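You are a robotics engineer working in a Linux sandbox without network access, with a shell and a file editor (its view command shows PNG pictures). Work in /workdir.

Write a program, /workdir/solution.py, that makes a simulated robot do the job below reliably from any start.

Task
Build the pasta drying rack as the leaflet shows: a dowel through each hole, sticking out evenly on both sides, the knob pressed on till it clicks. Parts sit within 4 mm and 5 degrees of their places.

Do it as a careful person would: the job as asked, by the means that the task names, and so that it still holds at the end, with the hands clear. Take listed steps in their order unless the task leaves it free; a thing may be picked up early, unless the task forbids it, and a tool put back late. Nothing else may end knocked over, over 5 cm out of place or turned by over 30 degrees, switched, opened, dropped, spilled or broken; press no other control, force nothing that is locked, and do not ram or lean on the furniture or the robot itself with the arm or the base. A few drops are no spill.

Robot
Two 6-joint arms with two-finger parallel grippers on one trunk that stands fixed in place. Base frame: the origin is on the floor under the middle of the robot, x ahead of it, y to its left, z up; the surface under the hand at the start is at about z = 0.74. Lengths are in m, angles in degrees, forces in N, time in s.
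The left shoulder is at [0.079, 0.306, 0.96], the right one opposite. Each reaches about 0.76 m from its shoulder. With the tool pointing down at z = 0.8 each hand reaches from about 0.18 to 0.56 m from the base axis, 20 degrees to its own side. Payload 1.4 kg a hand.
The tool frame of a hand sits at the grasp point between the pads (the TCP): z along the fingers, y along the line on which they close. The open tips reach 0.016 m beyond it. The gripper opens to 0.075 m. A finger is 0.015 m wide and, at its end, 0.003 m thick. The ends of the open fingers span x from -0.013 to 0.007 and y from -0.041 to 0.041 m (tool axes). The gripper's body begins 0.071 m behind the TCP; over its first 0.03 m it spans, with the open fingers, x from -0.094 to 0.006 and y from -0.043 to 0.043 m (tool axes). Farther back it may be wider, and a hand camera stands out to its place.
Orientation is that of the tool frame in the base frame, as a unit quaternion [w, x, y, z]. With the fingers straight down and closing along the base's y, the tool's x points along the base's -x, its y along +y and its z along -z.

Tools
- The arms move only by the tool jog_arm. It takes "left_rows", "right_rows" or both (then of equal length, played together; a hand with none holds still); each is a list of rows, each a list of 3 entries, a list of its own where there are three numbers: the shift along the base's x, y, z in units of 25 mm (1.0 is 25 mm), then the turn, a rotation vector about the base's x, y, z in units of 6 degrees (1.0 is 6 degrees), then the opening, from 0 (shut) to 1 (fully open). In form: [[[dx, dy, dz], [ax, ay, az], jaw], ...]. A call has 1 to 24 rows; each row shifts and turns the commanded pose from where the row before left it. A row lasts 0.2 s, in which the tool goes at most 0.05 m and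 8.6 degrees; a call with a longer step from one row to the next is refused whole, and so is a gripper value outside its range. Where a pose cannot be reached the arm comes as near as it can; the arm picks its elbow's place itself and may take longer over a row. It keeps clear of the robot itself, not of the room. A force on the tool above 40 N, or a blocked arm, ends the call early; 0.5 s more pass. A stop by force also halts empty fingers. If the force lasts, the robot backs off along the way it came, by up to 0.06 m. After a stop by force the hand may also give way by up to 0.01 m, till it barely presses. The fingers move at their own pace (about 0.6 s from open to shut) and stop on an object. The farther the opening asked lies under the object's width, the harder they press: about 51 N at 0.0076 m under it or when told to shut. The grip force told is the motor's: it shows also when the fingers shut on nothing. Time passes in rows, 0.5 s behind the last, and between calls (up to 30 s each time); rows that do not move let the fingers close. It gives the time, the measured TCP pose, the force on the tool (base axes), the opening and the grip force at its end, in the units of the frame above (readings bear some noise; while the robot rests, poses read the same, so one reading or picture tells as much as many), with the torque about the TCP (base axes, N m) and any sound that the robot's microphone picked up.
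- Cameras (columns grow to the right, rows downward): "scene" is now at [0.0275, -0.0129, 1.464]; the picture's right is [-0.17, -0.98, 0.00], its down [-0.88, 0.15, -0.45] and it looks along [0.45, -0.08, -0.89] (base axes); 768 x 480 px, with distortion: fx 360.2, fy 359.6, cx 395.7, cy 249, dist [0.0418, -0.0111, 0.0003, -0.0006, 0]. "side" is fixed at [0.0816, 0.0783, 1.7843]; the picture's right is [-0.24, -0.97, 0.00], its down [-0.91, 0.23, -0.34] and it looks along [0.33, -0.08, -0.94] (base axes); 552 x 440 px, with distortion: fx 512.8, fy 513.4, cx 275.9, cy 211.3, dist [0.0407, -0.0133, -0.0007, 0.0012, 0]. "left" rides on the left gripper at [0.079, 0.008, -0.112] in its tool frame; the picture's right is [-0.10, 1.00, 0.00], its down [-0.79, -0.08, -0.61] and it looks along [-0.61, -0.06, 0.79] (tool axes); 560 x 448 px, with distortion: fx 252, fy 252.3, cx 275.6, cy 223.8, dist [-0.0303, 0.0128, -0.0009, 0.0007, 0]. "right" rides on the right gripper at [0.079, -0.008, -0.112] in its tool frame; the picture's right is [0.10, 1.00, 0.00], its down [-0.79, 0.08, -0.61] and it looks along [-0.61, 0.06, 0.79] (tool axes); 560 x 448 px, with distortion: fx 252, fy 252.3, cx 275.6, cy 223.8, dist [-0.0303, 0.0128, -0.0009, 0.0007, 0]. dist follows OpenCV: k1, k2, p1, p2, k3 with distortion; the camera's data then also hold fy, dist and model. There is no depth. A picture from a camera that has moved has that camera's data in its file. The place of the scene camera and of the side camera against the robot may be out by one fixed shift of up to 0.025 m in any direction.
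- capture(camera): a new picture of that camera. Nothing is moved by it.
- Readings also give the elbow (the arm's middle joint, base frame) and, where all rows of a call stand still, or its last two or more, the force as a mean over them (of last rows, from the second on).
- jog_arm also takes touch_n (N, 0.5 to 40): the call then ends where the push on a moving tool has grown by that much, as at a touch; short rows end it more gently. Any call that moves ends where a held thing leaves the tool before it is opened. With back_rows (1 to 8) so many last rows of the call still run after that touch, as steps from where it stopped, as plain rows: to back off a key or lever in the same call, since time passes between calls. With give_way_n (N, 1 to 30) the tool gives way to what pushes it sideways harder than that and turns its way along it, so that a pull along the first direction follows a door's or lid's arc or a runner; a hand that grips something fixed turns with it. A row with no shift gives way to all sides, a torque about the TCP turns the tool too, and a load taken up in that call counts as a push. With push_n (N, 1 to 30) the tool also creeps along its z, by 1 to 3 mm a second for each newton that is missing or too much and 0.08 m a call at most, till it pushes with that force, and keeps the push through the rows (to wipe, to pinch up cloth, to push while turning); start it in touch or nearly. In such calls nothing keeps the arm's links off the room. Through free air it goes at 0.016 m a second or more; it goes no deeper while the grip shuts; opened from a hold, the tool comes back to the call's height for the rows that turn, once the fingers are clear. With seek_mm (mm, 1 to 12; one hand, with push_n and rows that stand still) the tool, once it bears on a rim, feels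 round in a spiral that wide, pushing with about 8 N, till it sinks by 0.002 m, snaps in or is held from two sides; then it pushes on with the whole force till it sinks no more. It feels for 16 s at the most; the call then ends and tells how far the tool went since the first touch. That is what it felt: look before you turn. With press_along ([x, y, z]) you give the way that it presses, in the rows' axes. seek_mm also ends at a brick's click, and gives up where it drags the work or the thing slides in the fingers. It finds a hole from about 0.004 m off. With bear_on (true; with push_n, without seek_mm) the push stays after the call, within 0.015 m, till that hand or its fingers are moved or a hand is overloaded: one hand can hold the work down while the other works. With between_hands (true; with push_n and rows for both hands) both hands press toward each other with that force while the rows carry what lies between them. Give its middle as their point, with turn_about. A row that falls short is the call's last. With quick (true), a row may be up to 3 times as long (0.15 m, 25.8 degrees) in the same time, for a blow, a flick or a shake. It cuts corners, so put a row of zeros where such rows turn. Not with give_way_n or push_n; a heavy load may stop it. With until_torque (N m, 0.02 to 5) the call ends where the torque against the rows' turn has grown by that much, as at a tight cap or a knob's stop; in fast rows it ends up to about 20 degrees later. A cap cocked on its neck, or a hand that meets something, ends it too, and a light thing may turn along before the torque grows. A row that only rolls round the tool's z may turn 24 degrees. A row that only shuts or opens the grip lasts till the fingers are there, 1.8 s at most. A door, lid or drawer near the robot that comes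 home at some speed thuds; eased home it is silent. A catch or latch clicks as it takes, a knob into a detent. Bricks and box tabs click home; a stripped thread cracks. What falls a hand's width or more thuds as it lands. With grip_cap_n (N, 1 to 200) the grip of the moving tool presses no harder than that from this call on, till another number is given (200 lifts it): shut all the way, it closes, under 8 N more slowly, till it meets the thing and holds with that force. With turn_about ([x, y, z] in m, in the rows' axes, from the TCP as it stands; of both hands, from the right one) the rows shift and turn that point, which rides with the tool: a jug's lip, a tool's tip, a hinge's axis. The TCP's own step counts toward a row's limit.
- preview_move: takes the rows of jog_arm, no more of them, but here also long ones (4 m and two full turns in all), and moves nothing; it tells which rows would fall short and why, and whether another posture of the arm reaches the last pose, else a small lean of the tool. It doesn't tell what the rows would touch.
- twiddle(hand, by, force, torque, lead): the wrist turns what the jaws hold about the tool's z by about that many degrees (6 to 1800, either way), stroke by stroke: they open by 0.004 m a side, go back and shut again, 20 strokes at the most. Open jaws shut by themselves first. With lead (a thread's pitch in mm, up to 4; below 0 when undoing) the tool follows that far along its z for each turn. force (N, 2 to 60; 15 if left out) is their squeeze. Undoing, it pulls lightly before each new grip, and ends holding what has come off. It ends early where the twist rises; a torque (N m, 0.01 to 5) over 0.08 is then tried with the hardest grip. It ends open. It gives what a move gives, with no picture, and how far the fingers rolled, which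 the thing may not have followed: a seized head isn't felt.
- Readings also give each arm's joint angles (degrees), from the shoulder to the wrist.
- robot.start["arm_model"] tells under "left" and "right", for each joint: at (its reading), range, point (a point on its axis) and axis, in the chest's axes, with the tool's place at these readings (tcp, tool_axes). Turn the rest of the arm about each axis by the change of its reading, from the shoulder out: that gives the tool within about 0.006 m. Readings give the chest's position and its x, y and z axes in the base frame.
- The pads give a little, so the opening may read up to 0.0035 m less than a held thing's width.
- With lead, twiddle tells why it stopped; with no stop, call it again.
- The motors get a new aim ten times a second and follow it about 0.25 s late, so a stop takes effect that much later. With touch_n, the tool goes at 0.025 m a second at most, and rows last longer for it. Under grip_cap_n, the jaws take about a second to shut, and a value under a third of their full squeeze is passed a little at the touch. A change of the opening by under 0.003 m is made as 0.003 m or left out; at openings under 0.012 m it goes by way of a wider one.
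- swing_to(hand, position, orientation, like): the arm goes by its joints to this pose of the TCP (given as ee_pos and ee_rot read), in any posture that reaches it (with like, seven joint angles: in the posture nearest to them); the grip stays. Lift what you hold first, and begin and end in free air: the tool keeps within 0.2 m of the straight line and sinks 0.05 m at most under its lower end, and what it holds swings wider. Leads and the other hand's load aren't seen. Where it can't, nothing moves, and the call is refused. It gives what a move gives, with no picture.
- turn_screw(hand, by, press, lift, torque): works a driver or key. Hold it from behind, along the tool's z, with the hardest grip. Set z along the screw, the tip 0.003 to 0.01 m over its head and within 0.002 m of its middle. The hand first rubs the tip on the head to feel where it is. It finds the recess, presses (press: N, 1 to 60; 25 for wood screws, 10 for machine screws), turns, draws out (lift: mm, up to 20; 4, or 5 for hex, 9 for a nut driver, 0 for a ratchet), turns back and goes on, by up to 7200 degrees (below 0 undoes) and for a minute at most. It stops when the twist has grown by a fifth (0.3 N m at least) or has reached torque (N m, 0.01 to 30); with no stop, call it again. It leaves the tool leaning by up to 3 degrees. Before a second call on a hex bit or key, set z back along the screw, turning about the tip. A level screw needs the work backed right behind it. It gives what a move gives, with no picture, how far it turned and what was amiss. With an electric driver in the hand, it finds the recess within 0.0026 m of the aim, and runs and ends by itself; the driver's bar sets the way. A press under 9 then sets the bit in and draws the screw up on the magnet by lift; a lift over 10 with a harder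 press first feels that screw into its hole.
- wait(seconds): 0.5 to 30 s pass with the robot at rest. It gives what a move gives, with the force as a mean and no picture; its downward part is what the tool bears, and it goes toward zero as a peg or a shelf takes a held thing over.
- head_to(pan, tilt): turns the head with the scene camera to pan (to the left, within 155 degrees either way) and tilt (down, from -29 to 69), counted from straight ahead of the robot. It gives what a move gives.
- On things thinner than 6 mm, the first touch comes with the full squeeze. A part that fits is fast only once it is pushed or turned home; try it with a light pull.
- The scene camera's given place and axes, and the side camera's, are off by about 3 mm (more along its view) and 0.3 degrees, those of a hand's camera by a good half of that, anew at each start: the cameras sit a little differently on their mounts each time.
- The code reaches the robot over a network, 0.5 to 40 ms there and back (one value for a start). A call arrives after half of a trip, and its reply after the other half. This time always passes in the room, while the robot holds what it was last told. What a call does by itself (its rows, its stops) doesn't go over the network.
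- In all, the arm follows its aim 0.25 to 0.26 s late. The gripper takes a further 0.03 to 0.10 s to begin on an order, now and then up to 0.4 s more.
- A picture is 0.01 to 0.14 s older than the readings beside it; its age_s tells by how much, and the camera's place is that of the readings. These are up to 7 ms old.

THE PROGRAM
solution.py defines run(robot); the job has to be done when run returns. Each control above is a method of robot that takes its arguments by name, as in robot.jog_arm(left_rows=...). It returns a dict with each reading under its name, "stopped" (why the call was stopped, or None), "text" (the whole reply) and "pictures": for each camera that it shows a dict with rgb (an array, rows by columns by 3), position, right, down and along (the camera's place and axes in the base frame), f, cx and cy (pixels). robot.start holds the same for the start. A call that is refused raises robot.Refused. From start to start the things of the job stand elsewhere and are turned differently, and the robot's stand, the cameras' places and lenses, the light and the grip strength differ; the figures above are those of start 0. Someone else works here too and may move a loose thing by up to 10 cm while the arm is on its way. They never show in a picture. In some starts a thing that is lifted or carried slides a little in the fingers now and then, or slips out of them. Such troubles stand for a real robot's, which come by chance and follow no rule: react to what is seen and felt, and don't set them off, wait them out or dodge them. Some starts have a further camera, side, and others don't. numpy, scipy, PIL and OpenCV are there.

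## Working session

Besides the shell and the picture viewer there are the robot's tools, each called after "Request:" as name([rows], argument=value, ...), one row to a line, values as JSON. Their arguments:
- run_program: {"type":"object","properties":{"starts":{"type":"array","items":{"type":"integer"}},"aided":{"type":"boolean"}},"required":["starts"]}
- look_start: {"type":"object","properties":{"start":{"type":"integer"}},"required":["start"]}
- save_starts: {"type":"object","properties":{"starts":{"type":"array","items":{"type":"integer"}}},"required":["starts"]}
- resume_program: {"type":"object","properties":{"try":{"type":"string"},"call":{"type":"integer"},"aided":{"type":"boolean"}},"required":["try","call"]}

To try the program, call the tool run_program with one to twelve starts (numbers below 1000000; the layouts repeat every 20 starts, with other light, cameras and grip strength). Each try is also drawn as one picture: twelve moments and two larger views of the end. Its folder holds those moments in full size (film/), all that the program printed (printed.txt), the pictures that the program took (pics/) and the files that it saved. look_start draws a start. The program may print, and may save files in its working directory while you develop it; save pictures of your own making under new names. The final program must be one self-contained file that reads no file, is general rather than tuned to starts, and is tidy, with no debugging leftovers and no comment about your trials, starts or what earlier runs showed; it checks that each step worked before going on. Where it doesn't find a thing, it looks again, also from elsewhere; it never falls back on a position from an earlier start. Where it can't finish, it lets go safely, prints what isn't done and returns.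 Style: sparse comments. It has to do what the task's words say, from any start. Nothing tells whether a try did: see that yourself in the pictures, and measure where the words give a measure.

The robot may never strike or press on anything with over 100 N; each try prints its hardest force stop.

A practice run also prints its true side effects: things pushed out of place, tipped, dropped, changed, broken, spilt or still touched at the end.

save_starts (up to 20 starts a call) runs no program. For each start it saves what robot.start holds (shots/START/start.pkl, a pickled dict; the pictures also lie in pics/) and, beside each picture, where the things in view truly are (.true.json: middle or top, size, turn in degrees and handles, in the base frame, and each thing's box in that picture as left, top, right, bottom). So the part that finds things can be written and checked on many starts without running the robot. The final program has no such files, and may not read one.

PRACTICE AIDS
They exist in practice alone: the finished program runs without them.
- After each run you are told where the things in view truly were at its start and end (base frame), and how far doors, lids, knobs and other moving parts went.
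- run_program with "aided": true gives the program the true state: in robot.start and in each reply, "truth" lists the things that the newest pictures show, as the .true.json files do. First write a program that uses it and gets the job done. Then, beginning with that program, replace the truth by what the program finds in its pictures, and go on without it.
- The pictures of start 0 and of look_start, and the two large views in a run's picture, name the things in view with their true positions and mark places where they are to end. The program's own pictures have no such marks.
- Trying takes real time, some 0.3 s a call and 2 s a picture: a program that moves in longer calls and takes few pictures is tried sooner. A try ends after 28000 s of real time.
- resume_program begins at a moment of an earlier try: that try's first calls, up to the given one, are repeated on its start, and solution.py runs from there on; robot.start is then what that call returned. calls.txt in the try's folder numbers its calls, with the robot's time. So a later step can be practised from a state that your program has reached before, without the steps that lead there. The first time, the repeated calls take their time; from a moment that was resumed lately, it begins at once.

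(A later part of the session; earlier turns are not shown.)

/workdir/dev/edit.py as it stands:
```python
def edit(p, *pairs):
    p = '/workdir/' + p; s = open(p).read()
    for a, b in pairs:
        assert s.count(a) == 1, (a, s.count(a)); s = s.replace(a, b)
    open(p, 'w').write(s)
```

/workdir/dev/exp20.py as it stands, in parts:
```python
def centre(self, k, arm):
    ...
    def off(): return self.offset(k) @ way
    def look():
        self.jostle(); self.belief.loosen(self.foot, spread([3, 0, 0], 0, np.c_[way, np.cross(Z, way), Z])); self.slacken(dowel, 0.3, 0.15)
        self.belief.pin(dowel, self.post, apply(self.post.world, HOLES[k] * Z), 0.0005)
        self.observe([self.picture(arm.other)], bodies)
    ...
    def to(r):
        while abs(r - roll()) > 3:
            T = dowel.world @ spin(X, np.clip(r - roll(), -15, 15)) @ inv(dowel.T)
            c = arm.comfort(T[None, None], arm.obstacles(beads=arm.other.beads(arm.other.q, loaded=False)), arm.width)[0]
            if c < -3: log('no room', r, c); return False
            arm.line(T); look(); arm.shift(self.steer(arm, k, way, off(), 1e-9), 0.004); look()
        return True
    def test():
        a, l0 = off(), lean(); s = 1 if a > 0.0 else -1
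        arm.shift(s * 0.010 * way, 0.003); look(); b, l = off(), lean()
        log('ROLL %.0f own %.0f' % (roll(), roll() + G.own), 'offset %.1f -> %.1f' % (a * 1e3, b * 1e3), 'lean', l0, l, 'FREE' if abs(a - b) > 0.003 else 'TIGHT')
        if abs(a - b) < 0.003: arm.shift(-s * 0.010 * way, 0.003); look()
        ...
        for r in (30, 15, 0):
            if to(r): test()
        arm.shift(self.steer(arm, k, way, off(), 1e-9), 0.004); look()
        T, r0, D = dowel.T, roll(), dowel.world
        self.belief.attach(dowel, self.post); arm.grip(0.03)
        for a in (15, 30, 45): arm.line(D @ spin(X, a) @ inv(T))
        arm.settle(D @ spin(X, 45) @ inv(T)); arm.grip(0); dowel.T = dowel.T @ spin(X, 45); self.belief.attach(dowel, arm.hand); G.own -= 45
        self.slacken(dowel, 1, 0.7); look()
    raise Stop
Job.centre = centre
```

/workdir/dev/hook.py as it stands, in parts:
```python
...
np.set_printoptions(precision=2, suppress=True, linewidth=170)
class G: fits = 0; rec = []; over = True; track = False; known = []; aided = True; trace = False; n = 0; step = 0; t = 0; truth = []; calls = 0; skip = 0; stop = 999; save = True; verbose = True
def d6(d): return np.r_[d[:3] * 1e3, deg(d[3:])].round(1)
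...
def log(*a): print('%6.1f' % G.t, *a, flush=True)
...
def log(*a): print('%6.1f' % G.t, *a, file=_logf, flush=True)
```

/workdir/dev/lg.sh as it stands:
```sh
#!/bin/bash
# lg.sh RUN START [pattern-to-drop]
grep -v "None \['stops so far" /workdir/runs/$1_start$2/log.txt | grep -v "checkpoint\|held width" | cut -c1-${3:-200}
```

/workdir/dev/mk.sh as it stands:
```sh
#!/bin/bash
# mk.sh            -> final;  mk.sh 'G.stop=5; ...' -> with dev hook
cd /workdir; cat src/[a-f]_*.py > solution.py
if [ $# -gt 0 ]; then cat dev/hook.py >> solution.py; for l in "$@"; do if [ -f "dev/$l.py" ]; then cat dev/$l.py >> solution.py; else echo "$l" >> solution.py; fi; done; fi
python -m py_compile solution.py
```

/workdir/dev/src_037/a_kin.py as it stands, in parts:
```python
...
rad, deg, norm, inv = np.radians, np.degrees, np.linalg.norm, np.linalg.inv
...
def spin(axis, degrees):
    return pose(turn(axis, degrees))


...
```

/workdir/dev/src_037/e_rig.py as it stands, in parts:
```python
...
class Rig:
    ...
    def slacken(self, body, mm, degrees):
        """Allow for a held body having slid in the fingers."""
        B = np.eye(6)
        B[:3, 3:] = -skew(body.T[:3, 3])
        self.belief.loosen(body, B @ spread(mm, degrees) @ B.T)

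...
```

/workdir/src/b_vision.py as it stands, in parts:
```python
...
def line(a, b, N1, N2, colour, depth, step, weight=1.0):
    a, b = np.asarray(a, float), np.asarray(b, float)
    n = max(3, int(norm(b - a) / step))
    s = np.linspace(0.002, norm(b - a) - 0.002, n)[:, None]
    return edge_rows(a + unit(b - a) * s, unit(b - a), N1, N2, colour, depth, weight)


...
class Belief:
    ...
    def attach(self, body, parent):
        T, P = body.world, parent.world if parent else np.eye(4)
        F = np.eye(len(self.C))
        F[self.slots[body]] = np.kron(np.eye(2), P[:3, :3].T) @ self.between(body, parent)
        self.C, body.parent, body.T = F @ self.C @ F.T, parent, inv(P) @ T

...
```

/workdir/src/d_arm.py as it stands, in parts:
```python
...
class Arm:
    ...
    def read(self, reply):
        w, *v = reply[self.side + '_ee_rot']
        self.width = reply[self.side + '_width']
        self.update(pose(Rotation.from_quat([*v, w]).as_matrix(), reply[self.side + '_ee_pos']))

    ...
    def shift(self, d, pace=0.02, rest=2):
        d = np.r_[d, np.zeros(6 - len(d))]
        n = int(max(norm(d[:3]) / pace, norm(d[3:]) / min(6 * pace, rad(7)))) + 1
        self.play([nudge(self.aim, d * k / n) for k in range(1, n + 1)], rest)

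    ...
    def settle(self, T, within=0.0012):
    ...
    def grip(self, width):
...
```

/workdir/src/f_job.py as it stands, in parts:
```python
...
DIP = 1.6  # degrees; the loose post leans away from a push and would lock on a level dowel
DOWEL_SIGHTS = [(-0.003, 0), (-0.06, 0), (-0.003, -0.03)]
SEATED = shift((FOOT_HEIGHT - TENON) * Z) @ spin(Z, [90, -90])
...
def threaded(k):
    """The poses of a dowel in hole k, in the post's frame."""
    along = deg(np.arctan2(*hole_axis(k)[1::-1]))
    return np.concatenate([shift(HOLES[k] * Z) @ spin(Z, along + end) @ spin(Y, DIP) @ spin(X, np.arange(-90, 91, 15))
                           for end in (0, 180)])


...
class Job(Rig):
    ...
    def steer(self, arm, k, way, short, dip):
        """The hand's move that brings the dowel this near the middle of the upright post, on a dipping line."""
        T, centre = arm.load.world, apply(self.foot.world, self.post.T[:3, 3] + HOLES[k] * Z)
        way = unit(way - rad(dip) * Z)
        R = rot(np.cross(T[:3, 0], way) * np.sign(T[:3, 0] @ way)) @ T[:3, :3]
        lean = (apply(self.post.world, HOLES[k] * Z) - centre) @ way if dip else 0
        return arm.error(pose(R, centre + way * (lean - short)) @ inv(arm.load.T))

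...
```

Request:
resume_program(try="037_start29", call=206, aided=true)

```text
start 29: the program crashed; ended at 275 s after 6 calls; force stops 0; side effects: rack dowel is still touched; picture: runs/050_start29/film.png
truly, at the start (base frame, m): rack foot middle [0.558, -0.061, 0.755], turned -127.0 degrees; rack post middle [0.493, 0.107, 0.754], turned -95.0 degrees; long dowel middle [0.498, 0.319, 0.757], turned 6.0 degrees; long dowel middle [0.502, 0.279, 0.757], turned 6.0 degrees; long dowel middle [0.483, -0.214, 0.757], turned -5.0 degrees; long dowel middle [0.48, -0.254, 0.757], turned -5.0 degrees; long dowel middle [0.506, 0.239, 0.757], turned 6.0 degrees; long dowel middle [0.511, 0.201, 0.757], turned 6.0 degrees; long dowel middle [0.476, -0.293, 0.757], turned -5.0 degrees; long dowel middle [0.473, -0.332, 0.757], turned -5.0 degrees; red knob middle [0.361, -0.004, 0.756], turned -156.0 degrees; short peppermint stick middle [0.42, 0.512, 0.769], turned -90.0 degrees; gingerbread man middle [0.395, 0.568, 0.778], turned -90.0 degrees; fir tree cookie middle [0.445, 0.568, 0.779], turned -90.0 degrees; short peppermint stick middle [0.47, 0.512, 0.769], turned -90.0 degrees; cookie rack middle [0.445, 0.55, 0.747], turned -90.0 degrees
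truly, at the end (base frame, m): rack foot middle [0.569, -0.043, 0.755], turned -128.0 degrees; rack post middle [0.573, -0.045, 0.89], turned -128.0 degrees; long dowel middle [0.498, 0.319, 0.757], turned 6.0 degrees; long dowel middle [0.502, 0.279, 0.757], turned 6.0 degrees; long dowel middle [0.481, -0.156, 0.836], turned 52.0 degrees; long dowel middle [0.48, -0.254, 0.757], turned -5.0 degrees; long dowel middle [0.506, 0.239, 0.757], turned 6.0 degrees; long dowel middle [0.511, 0.201, 0.757], turned 6.0 degrees; long dowel middle [0.476, -0.293, 0.757], turned -5.0 degrees; long dowel middle [0.473, -0.332, 0.757], turned -5.0 degrees; red knob middle [0.361, -0.004, 0.756], turned -156.0 degrees; dowel rest middle [0.478, -0.273, 0.748], turned -95.0 degrees; dowel rest middle [0.504, 0.26, 0.748], turned -84.0 degrees; leaflet middle [0.776, 0.032, 0.873], turned -90.0 degrees
Traceback (most recent call last):
  File "solution.py", line 2090, in run
    try: job.build()
         ~~~~~~~~~^^
  File "solution.py", line 1884, in build
    self.attempt(self.thread, k, 2 * EVEN)
    ~~~~~~~~~~~~^^^^^^^^^^^^^^^^^^^^^^^^^^
  File "solution.py", line 1937, in <lambda>
    setattr(cls, name, lambda self, *a, **k: f(old, self, *a, **k))
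                                             ~^^^^^^^^^^^^^^^^^^^^
  File "solution.py", line 2079, in _
    r = old(self, logged, *a)
  File "solution.py", line 1853, in attempt
    return step(*arguments)
  File "solution.py", line 2076, in logged
    try: return step(*a)
                ~~~~^^^^
  File "solution.py", line 2110, in thread
    self.centre(k, arm)
    ~~~~~~~~~~~^^^^^^^^
  File "solution.py", line 2137, in centre
    to(30); self.slide(arm, k)
    ~~^^^^
  File "solution.py", line 2129, in to
    arm.line(T); look(); arm.shift(self.steer(arm, k, way, off(), 1e-9), 0.004); look()
                                   ~~~~~~~~~~^^^^^^^^^^^^^^^^^^^^^^^^^^
  File "solution.py", line 1937, in <lambda>
    setattr(cls, name, lambda self, *a, **k: f(old, self, *a, **k))
                                             ~^^^^^^^^^^^^^^^^^^^^
  File "solution.py", line 2021, in _
    if short < norm(self.offset(k)) - 1e-6: G.slide.append('%.0f(%.1f/%.1f)' % (1e3 * norm(self.offset(k)), -deg(x[2] * np.sign(x @ w)), deg(self.post.world[:3, 2] @ w)))
                                            ^^^^^^^
AttributeError: type object 'G' has no attribute 'slide'
```

```bash
cd /workdir; dev/lg.sh 050 29 360 | grep -v "ERR\|TRUTH new"
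```

```text
 216.6 STEP 8 thread 0 0.0052
```

```bash
cd /workdir; sed -i 's/^class G: fits = 0;/class G: slide = []; fits = 0;/' dev/hook.py; dev/mk.sh 'G.verbose=False; G.skip=7; G.run="037_start29"; G.stop=8; G.pic=74' exp19 exp20
```

```text
(no output)
```

Request:
resume_program(try="037_start29", call=206, aided=true)

```text
start 29: the program crashed; ended at 377 s after 86 calls; force stops 0; side effects: rack dowel is still touched; picture: runs/051_start29/film.png
truly, at the start (base frame, m): rack foot middle [0.558, -0.061, 0.755], turned -127.0 degrees; rack post middle [0.493, 0.107, 0.754], turned -95.0 degrees; long dowel middle [0.498, 0.319, 0.757], turned 6.0 degrees; long dowel middle [0.502, 0.279, 0.757], turned 6.0 degrees; long dowel middle [0.483, -0.214, 0.757], turned -5.0 degrees; long dowel middle [0.48, -0.254, 0.757], turned -5.0 degrees; long dowel middle [0.506, 0.239, 0.757], turned 6.0 degrees; long dowel middle [0.511, 0.201, 0.757], turned 6.0 degrees; long dowel middle [0.476, -0.293, 0.757], turned -5.0 degrees; long dowel middle [0.473, -0.332, 0.757], turned -5.0 degrees; red knob middle [0.361, -0.004, 0.756], turned -156.0 degrees; short peppermint stick middle [0.42, 0.512, 0.769], turned -90.0 degrees; gingerbread man middle [0.395, 0.568, 0.778], turned -90.0 degrees; fir tree cookie middle [0.445, 0.568, 0.779], turned -90.0 degrees; short peppermint stick middle [0.47, 0.512, 0.769], turned -90.0 degrees; cookie rack middle [0.445, 0.55, 0.747], turned -90.0 degrees
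truly, at the end (base frame, m): rack foot middle [0.569, -0.043, 0.755], turned -128.0 degrees; rack post middle [0.569, -0.042, 0.889], turned -128.0 degrees; long dowel middle [0.498, 0.319, 0.757], turned 6.0 degrees; long dowel middle [0.502, 0.279, 0.757], turned 6.0 degrees; long dowel middle [0.573, -0.037, 0.832], turned 52.0 degrees; long dowel middle [0.48, -0.254, 0.757], turned -5.0 degrees; long dowel middle [0.506, 0.239, 0.757], turned 6.0 degrees; long dowel middle [0.511, 0.201, 0.757], turned 6.0 degrees; long dowel middle [0.476, -0.293, 0.757], turned -5.0 degrees; long dowel middle [0.473, -0.332, 0.757], turned -5.0 degrees; red knob middle [0.361, -0.004, 0.756], turned -156.0 degrees; leaflet middle [0.776, 0.032, 0.873], turned -90.0 degrees; dowel rest middle [0.504, 0.26, 0.748], turned -84.0 degrees; long peppermint stick middle [0.615, 0.396, 0.758], turned -90.0 degrees; dowel rest middle [0.478, -0.273, 0.748], turned -95.0 degrees; gingerbread roof middle [0.615, 0.481, 0.755], turned -90.0 degrees
Traceback (most recent call last):
  File "solution.py", line 2090, in run
    try: job.build()
         ~~~~~~~~~^^
  File "solution.py", line 1884, in build
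    self.attempt(self.thread, k, 2 * EVEN)
    ~~~~~~~~~~~~^^^^^^^^^^^^^^^^^^^^^^^^^^
  File "solution.py", line 1937, in <lambda>
    setattr(cls, name, lambda self, *a, **k: f(old, self, *a, **k))
                                             ~^^^^^^^^^^^^^^^^^^^^
  File "solution.py", line 2079, in _
    r = old(self, logged, *a)
  File "solution.py", line 1853, in attempt
    return step(*arguments)
  File "solution.py", line 2076, in logged
    try: return step(*a)
                ~~~~^^^^
  File "solution.py", line 2111, in thread
    return _thread(self, k, within)
  File "solution.py", line 1812, in thread
    self.centre(k, *self.regrip(k))
    ~~~~~~~~~~~^^^^^^^^^^^^^^^^^^^^
TypeError: centre() takes 3 positional arguments but 4 were given
```

```bash
cd /workdir; dev/lg.sh 051 29 360 | grep -v "ERR\|TRUTH new"
```

```text
 216.6 STEP 8 thread 0 0.0052
 298.6  slide 143(1.3/0.1) 126(1.9/1.8) 103(1.7/0.1) 83(1.7/0.1) 64(1.8/0.9) 44(1.6/1.2) 24(1.6/1.2) 3(1.6/1.1) 0(-1.5/-1.2) foot [ 0.3 -0.6  0.1]
 300.3 ROLL 30 own 30 offset -0.4 -> 7.2 lean [1.2 0.2] [-0.2  1.8] FREE
 305.9 ROLL 15 own 15 offset 10.0 -> 4.9 lean [0.1 0.9] [1.8 0.2] FREE
 311.3 ROLL 0 own 0 offset 0.0 -> -6.0 lean [-0.   0.3] [1.8 0.2] FREE
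 323.0    !! ['right hand out of reach, approached as far as the arm can: row 1 (row 1: joint 4 at its end (1 is at the shoulder); short by 0.005 m and 1.0 degrees)']
 323.0 TROUBLE the right arm was stopped: out of reach @ ['thread:2110', 'centre:2145', 'settle:910', 'shift:898', 'play:893']
 336.4   find 80 missing []
 356.7  REGRIP [-5.3  -6.88 -0.02]
```

```bash
cd /workdir; python - <<'E'
s=open('dev/exp20.py').read()
i=s.index("    to(30); self.slide"); j=s.index("    raise Stop")
s=s[:i]+"""    def goto(o):
        for _ in range(9):
            d = o - off()
            if abs(d) < 0.004: return
            arm.shift(self.steer(arm, k, way, off() + np.clip(d, -0.03, 0.03), 1e-9 if d < 0 else 1e-9), 0.005); look()
    def ratchet(a):
        arm.shift(self.steer(arm, k, way, off(), 1e-9), 0.004); look()
        T, D = dowel.T, dowel.world
        self.belief.attach(dowel, self.post); arm.grip(0.03)
        for f in (1 / 3, 2 / 3, 1): arm.line(D @ spin(X, a * f) @ inv(T))
        arm.settle(D @ spin(X, a) @ inv(T)); arm.grip(0); dowel.T = dowel.T @ spin(X, a); self.belief.attach(dowel, arm.hand); G.own -= a
        self.slacken(dowel, 1, 0.7); look()
    try:
        for o in (0.1, 0.06, 0.03, 0.0):
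            to(30); goto(o)
            for r in (0, -15):
                if to(r): test()
        for n in range(4):
            to(-15); ratchet(45)
            for r in (30, 15, 0, -15):
                if to(r): test()
    except Trouble as e: log(e)
"""+s[j:]
open('dev/exp20.py','w').write(s)
E
dev/mk.sh 'G.verbose=False; G.skip=7; G.run="037_start29"; G.stop=8; G.pic=74' exp19 exp20
```

```text
(no output)
```

Request:
resume_program(try="037_start29", call=206, aided=true)

```text
start 29: the program ran to its end; ended at 499 s after 245 calls; force stops 0; side effects: rack dowel is still touched; picture: runs/052_start29/film.png
truly, at the start (base frame, m): rack foot middle [0.558, -0.061, 0.755], turned -127.0 degrees; rack post middle [0.493, 0.107, 0.754], turned -95.0 degrees; long dowel middle [0.498, 0.319, 0.757], turned 6.0 degrees; long dowel middle [0.502, 0.279, 0.757], turned 6.0 degrees; long dowel middle [0.483, -0.214, 0.757], turned -5.0 degrees; long dowel middle [0.48, -0.254, 0.757], turned -5.0 degrees; long dowel middle [0.506, 0.239, 0.757], turned 6.0 degrees; long dowel middle [0.511, 0.201, 0.757], turned 6.0 degrees; long dowel middle [0.476, -0.293, 0.757], turned -5.0 degrees; long dowel middle [0.473, -0.332, 0.757], turned -5.0 degrees; red knob middle [0.361, -0.004, 0.756], turned -156.0 degrees; short peppermint stick middle [0.42, 0.512, 0.769], turned -90.0 degrees; gingerbread man middle [0.395, 0.568, 0.778], turned -90.0 degrees; fir tree cookie middle [0.445, 0.568, 0.779], turned -90.0 degrees; short peppermint stick middle [0.47, 0.512, 0.769], turned -90.0 degrees; cookie rack middle [0.445, 0.55, 0.747], turned -90.0 degrees
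truly, at the end (base frame, m): rack foot middle [0.57, -0.041, 0.755], turned -128.0 degrees; rack post middle [0.567, -0.039, 0.889], turned -128.0 degrees; long dowel middle [0.498, 0.319, 0.757], turned 6.0 degrees; long dowel middle [0.502, 0.279, 0.757], turned 6.0 degrees; long dowel middle [0.564, -0.044, 0.832], turned 53.0 degrees; long dowel middle [0.48, -0.254, 0.757], turned -5.0 degrees; long dowel middle [0.506, 0.239, 0.757], turned 6.0 degrees; long dowel middle [0.511, 0.201, 0.757], turned 6.0 degrees; long dowel middle [0.476, -0.293, 0.757], turned -5.0 degrees; long dowel middle [0.473, -0.332, 0.757], turned -5.0 degrees; red knob middle [0.361, -0.004, 0.756], turned -156.0 degrees; dowel rest middle [0.478, -0.273, 0.748], turned -95.0 degrees; leaflet middle [0.776, 0.032, 0.873], turned -90.0 degrees; dowel rest middle [0.504, 0.26, 0.748], turned -84.0 degrees
```

```bash
cd /workdir; dev/lg.sh 052 29 360 | grep -v "ERR\|TRUTH new\| see "
```

```text
 216.6 STEP 8 thread 0 0.0052
 293.9 ROLL 0 own 0 offset 97.6 -> 97.3 lean [0.  1.8] [1.9 0.8] TIGHT
 301.2 ROLL -15 own -15 offset 97.9 -> 97.5 lean [-1.1  1.9] [1.9 0.2] TIGHT
 326.4 ROLL -0 own -0 offset 57.5 -> 51.0 lean [0.1 1.6] [1.8 0.2] FREE
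 331.6 ROLL -15 own -15 offset 47.7 -> 40.4 lean [0.2 0.4] [1.8 0.2] FREE
 352.6 ROLL -0 own -0 offset 28.3 -> 22.0 lean [0.1 1.1] [1.4 0.8] FREE
 358.2 ROLL -15 own -15 offset 18.5 -> 12.2 lean [0.1 1.4] [1.9 1. ] FREE
 379.1 ROLL -0 own -0 offset 0.3 -> -4.6 lean [0.1 0.4] [1.9 1.9] FREE
 384.5 ROLL -15 own -15 offset -10.6 -> -1.9 lean [0.1 1.8] [0.1 1.8] FREE
 397.6 ROLL 30 own -15 offset -1.3 -> 8.0 lean [0.1 0.3] [0.  0.7] FREE
 403.0 ROLL 15 own -30 offset 11.5 -> 2.9 lean [0.1 0.2] [0.8 0.2] FREE
 408.7 ROLL 0 own -45 offset -0.3 -> 9.2 lean [0.  0.5] [0.  0.2] FREE
 414.1 ROLL -15 own -60 offset 10.0 -> 4.0 lean [0.1 0.2] [1.8 0.5] FREE
 426.3 ROLL 30 own -60 offset 2.0 -> -3.1 lean [0.1 1.9] [1.8 0.6] FREE
 431.6 ROLL 16 own -74 offset -6.9 -> 0.6 lean [0.5 1.2] [0.1 0.5] FREE
 437.0 ROLL 1 own -89 offset 2.7 -> -5.0 lean [0.1 0.4] [1.6 0.8] FREE
 442.4 ROLL -14 own -104 offset -7.7 -> 1.2 lean [0.1 0.5] [0.1 2. ] FREE
 454.6 ROLL 30 own -105 offset 2.5 -> -5.6 lean [0.1 1.2] [0.1 0.2] FREE
 459.9 ROLL 16 own -119 offset -6.8 -> 2.8 lean [0.1 0.2] [0.1 0.6] FREE
 465.2 ROLL 0 own -135 offset 4.1 -> -3.6 lean [0.1 0.3] [0.5 0.9] FREE
 470.5 ROLL -15 own -150 offset -6.4 -> 2.3 lean [0.1 1.6] [0.1 1.9] FREE
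 482.7 ROLL 30 own -150 offset 3.5 -> -5.2 lean [0.1 1.7] [0.1 0.2] FREE
 488.1 ROLL 16 own -164 offset -5.1 -> 1.4 lean [0.1 0.3] [0.1 1.4] FREE
 493.5 ROLL 0 own -180 offset 4.3 -> 0.3 lean [0.1 1.1] [1.9 0.8] FREE
 499.0 ROLL -15 own -195 offset -5.7 -> 4.7 lean [0.2 0.9] [0.2 1.9] FREE
```

```bash
cd /workdir; cat dev/an18.py; cat > /tmp/p.py <<'E'
exec(open('/workdir/dev/edit.py').read())
edit('src/f_job.py', ("spin(X, np.arange(-90, 91, 15))", "spin(X, DOWEL_ROLLS)"), ("DOWEL_SIGHTS = ", "DOWEL_ROLLS = np.outer([-1, 1], range(42, 91, 12)).ravel()\nDOWEL_SIGHTS = "))
E
(time python dev/an18.py 0 1 2 3 4 5 6 7 8 9 > /tmp/a1.txt) 2>&1 | grep real & python dev/an18.py 10 11 12 13 14 15 16 17 18 19 > /tmp/a2.txt; wait; cat /tmp/a1.txt /tmp/a2.txt | cut -c1-220
```

```text
exec(open('/workdir/dev/off2.py').read())
for n in map(int,sys.argv[1:]):
    j=staged(n); t=time.time(); out=[]
    def move(b,place):
        p=j.plan([b],None,place@HANDLING[b.shape].turns)
        out.append('%s->%s %s%.0f'%(HANDLING[b.shape].name,place[:2,3],p.arm.side[0] if p.arm else '-',p.comfort)); b.T=place
    j.move=move
    try:
        j.draw_post_near(); j.place_foot()
    except Trouble as e: out.append(str(e))
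    spot=j.foot.T
    st=steps(j,spot,j.first)
    p=j.plan([j.post],j.foot,SEATED); j.post.parent,j.post.T=j.foot,p.seat
    j.clear_knob()
    print('%2d front %.3f yaw %4.0f post %.0f knob %.0f %.0fs |'%(n,j.front,deg(np.arctan2(spot[1,0],spot[0,0])),p.comfort,j.knob_comfort(spot,j.knob.T),time.time()-t),'; '.join(out),'\n      ',st,flush=True)
real	1m44.209s
 0 front 0.585 yaw   45 post 12 knob 16 10s | foot->[ 0.398 -0.153] r20; knob->[ 0.263 -0.1  ] r13 
        Fr20 l18(9 g2) L20(13 g15) R26(13 g14) L20(13 g15) R23(13 g14) L22(12 g14) R23(13 g14) L20(13 g15) R23(13 g15)
 1 front 0.541 yaw   45 post 20 knob 14 15s | knob->[ 0.232 -0.141] l13; foot->[ 0.357 -0.09 ] r20; knob->[0.247 0.039] l13 
        Fr20 l20(10 g1) L21(13 g15) R24(13 g13) L23(13 g14) R23(13 g14) L23(13 g14) R23(13 g14) L23(13 g14) R24(13 g15)
 2 front 0.492 yaw   45 post 17 knob 16 9s | knob->[0.31  0.019] r13; foot->[ 0.32  -0.181] r20 
        Fr20 l17(9 g25) L10(13 g16) R20(13 g14) L20(13 g13) R23(13 g14) L22(12 g12) R23(13 g14) L21(13 g13) R24(13 g15)
 3 front 0.530 yaw   45 post 17 knob 18 11s | foot->[ 0.33  -0.065] l20; knob->[0.465 0.072] l13 
        Fl20 l17(10 g23) L25(13 g13) R23(13 g13) L23(13 g14) R15(8 g12) L23(13 g14) R23(13 g14) L23(13 g14) R24(13 g15)
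 4 front 0.490 yaw   45 post 18 knob 11 22s | foot->[ 0.3   -0.032] r20; knob->[0.235 0.082] l5 
        Fr20 l18(9 g21) L21(13 g13) R21(13 g13) L23(13 g13) R24(12 g12) L23(13 g14) R24(13 g13) L24(13 g13) R24(13 g15)
 5 front 0.488 yaw   45 post 11 knob 18 9s | knob->[ 0.28  -0.257] r13; foot->[ 0.31  -0.121] r20 
        Fr20 l11(5 g22) L15(13 g15) R17(13 g14) L22(13 g13) R21(13 g14) L24(12 g12) R23(13 g14) L23(13 g12) R24(13 g15)
 6 front 0.531 yaw   45 post 19 knob 17 12s | knob->[ 0.49  -0.268] r13; foot->[ 0.35  -0.126] r20 
        Fr20 l19(10 g24) L18(13 g15) R23(13 g13) L21(13 g14) R23(13 g14) L21(13 g14) R23(13 g14) L21(13 g14) R24(13 g15)
 7 front 0.486 yaw   45 post 17 knob 18 6s | foot->[ 0.3   -0.024] l20 
        Fl20 l17(10 g21) L20(13 g13) R17(13 g14) L23(13 g13) R21(13 g14) L23(13 g14) R23(13 g14) L24(13 g14) R24(13 g15)
 8 front 0.586 yaw   45 post 17 knob 18 6s | knob->[ 0.255 -0.039] l13; foot->[ 0.4   -0.037] r20 
        Fl20 l17(8 g1) L23(13 g14) R26(13 g14) L23(13 g14) R23(13 g14) L23(13 g14) R23(13 g14) L23(13 g14) R23(13 g15)
 9 front 0.680 yaw -127 post 20 knob 13 2s | post->[0.293 0.125] l9 
        Fr17 l20(10 g2) r27(13 g7) l26(13 g7) r26(13 g7) l26(13 g7) r26(13 g7) l27(13 g8) r25(13 g7) l25(13 g8)
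10 front 0.660 yaw   45 post 16 knob 17 8s | post->[0.286 0.035] l8; knob->[ 0.567 -0.247] r13; foot->[ 0.472 -0.118] r20 
        Fr20 l16(10 g3) L23(13 g15) R25(13 g15) L22(13 g15) R21(13 g15) L22(13 g15) R21(13 g15) L22(13 g15) R21(13 g15)
11 front 0.530 yaw   45 post 17 knob 16 9s | foot->[ 0.344 -0.169] r20; knob->[ 0.429 -0.291] r13 
        Fr20 l17(9 g24) L18(13 g15) R22(13 g14) L18(13 g15) R23(13 g14) L19(13 g15) R23(13 g14) L19(13 g15) R24(13 g15)
12 front 0.601 yaw   45 post 21 knob 12 12s | foot->[0.446 0.025] l20 
        Fl20 l21(10 g0) l16(13 g14) r20(13 g15) l20(13 g15) R24(13 g15) L24(13 g15) R21(13 g15) l23(13 g14) r22(13 g15)
13 front 0.588 yaw   45 post 20 knob 18 8s | knob->[ 0.348 -0.068] l13; foot->[ 0.483 -0.034] r20 
        Fr20 l20(10 g8) l17(13 g15) r18(13 g15) l23(13 g14) r19(13 g15) L24(13 g15) R24(13 g15) l23(13 g14) R22(13 g15)
14 front 0.501 yaw   45 post 18 knob 13 10s | foot->[ 0.3   -0.082] r20; knob->[0.235 0.033] l13 
        Fr20 l18(9 g21) L21(13 g14) R16(13 g14) L21(13 g14) R20(13 g14) L21(13 g14) R23(13 g13) L21(13 g14) R24(13 g15)
15 front 0.591 yaw   45 post 19 knob 14 10s | foot->[ 0.407 -0.035] r20; knob->[0.532 0.088] l13 
        Fl20 l19(10 g1) L21(13 g15) R26(13 g14) L23(13 g14) R23(13 g14) L23(13 g14) R23(13 g14) L23(13 g14) R23(13 g15)
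16 front 0.524 yaw   45 post 19 knob 18 11s | foot->[ 0.341 -0.13 ] r20; knob->[ 0.241 -0.27 ] r13 
        Fr20 l19(10 g24) L20(13 g14) R24(13 g13) L23(13 g13) R23(13 g14) L23(13 g13) R23(13 g14) L23(13 g12) R24(13 g15)
17 front 0.630 yaw   45 post 14 knob 18 7s | foot->[ 0.511 -0.037] r19 
        Fr20 l14(10 g3) l21(13 g15) r17(13 g15) l21(13 g15) r17(13 g15) l21(13 g15) R22(13 g15) l21(13 g15) R18(13 g16)
18 front 0.632 yaw   45 post 19 knob 18 8s | foot->[ 0.476 -0.025] r20 
        Fr20 l19(10 g2) r23(13 g7) l23(13 g7) r24(13 g7) l25(13 g7) r25(13 g7) l26(13 g7) r25(13 g7) l23(13 g7)
19 front 0.490 yaw   45 post 11 knob 18 11s | foot->[ 0.31  -0.082] r20; knob->[0.43  0.052] l13 
        Fr20 l11(6 g21) L17(13 g15) R21(12 g13) L22(13 g14) R21(13 g14) L22(13 g14) R23(13 g14) L23(12 g13) R24(13 g15)
```

```bash
cd /workdir; cp /tmp/a1.txt /tmp/b1.txt; cp /tmp/a2.txt /tmp/b2.txt; sed -i 's/range(42, 91, 12)/range(45, 91, 15)/' /tmp/p.py; python /tmp/p.py; python dev/an18.py 0 1 2 3 4 5 6 7 8 9 > /tmp/a1.txt & python dev/an18.py 10 11 12 13 14 15 16 17 18 19 > /tmp/a2.txt; wait; cat /tmp/a1.txt /tmp/a2.txt | sed 's/([^)]*)//g' | cut -c1-220
```

```text
 0 front 0.585 yaw   45 post 12 knob 16 9s | foot->[ 0.398 -0.153] r20; knob->[ 0.263 -0.1  ] r13 
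        Fr20 l18 L20 R26 L20 R23 L22 R23 L20 R23
 1 front 0.541 yaw   45 post 20 knob 14 14s | knob->[ 0.232 -0.141] l13; foot->[ 0.357 -0.09 ] r20; knob->[0.247 0.039] l13 
        Fr20 l20 L21 R24 L23 R23 L23 R23 L23 R23
 2 front 0.492 yaw   45 post 17 knob 16 8s | knob->[0.31  0.019] r13; foot->[ 0.32  -0.181] r20 
        Fr20 l17 L10 R20 L20 R23 L22 R23 L21 R23
 3 front 0.530 yaw   45 post 17 knob 18 10s | foot->[ 0.33  -0.065] l20; knob->[0.465 0.072] l13 
        Fl20 l17 L25 R23 L23 R15 L23 R23 L23 R23
 4 front 0.490 yaw   45 post 18 knob 11 21s | foot->[ 0.3   -0.032] r20; knob->[0.235 0.082] l5 
        Fr20 l18 L21 R20 L23 R23 L23 R23 L23 R23
 5 front 0.488 yaw   45 post 11 knob 18 8s | knob->[ 0.28  -0.257] r13; foot->[ 0.31  -0.121] r20 
        Fr20 l11 L15 R17 L22 R21 L22 R23 L23 R23
 6 front 0.531 yaw   45 post 19 knob 17 11s | knob->[ 0.49  -0.268] r13; foot->[ 0.35  -0.126] r20 
        Fr20 l19 L18 R23 L21 R23 L21 R23 L21 R23
 7 front 0.486 yaw   45 post 17 knob 18 6s | foot->[ 0.3   -0.024] l20 
        Fl20 l17 L20 R17 L23 R21 L23 R23 L23 R23
 8 front 0.586 yaw   45 post 17 knob 18 7s | knob->[ 0.255 -0.039] l13; foot->[ 0.4   -0.037] r20 
        Fl20 l17 L23 R26 L23 R23 L23 R23 L23 R23
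 9 front 0.680 yaw -127 post 20 knob 13 3s | post->[0.293 0.125] l9 
        Fr17 l20 r20 l20 r20 l20 r22 l20 r23 l20
10 front 0.660 yaw   45 post 16 knob 17 8s | post->[0.286 0.035] l8; knob->[ 0.567 -0.247] r13; foot->[ 0.472 -0.118] r20 
        Fr20 l16 L23 R25 L22 R21 L22 R21 L22 R21
11 front 0.530 yaw   45 post 17 knob 16 8s | foot->[ 0.344 -0.169] r20; knob->[ 0.429 -0.291] r13 
        Fr20 l17 L18 R22 L18 R23 L19 R23 L19 R23
12 front 0.601 yaw   45 post 21 knob 18 11s | foot->[0.476 0.037] l20 
        Fl20 l21 l14 r22 l21 r22 l21 R24 L24 r23
13 front 0.588 yaw   45 post 20 knob 18 7s | knob->[ 0.348 -0.068] l13; foot->[ 0.483 -0.034] r20 
        Fr20 l20 l17 r18 l23 r19 L24 R24 l23 R22
14 front 0.501 yaw   45 post 18 knob 13 9s | foot->[ 0.3   -0.082] r20; knob->[0.235 0.033] l13 
        Fr20 l18 L21 R15 L21 R20 L21 R23 L21 R23
15 front 0.591 yaw   45 post 19 knob 14 9s | foot->[ 0.407 -0.035] r20; knob->[0.532 0.088] l13 
        Fl20 l19 L21 R26 L23 R23 L23 R23 L23 R23
16 front 0.524 yaw   45 post 19 knob 18 10s | foot->[ 0.341 -0.13 ] r20; knob->[ 0.241 -0.27 ] r13 
        Fr20 l19 L20 R24 L23 R23 L23 R23 L23 R23
17 front 0.630 yaw   45 post 14 knob 18 6s | foot->[ 0.511 -0.037] r19 
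        Fr20 l14 l21 r17 l21 r17 l21 R22 l21 R18
18 front 0.632 yaw   45 post 19 knob 18 7s | foot->[ 0.486 -0.025] r20 
        Fr20 l19 l19 r18 l21 R22 L24 R21 L22 R21
19 front 0.490 yaw   45 post 11 knob 18 11s | foot->[ 0.31  -0.082] r20; knob->[0.43  0.052] l13 
        Fr20 l11 L17 R21 L22 R21 L22 R23 L22 R23
```

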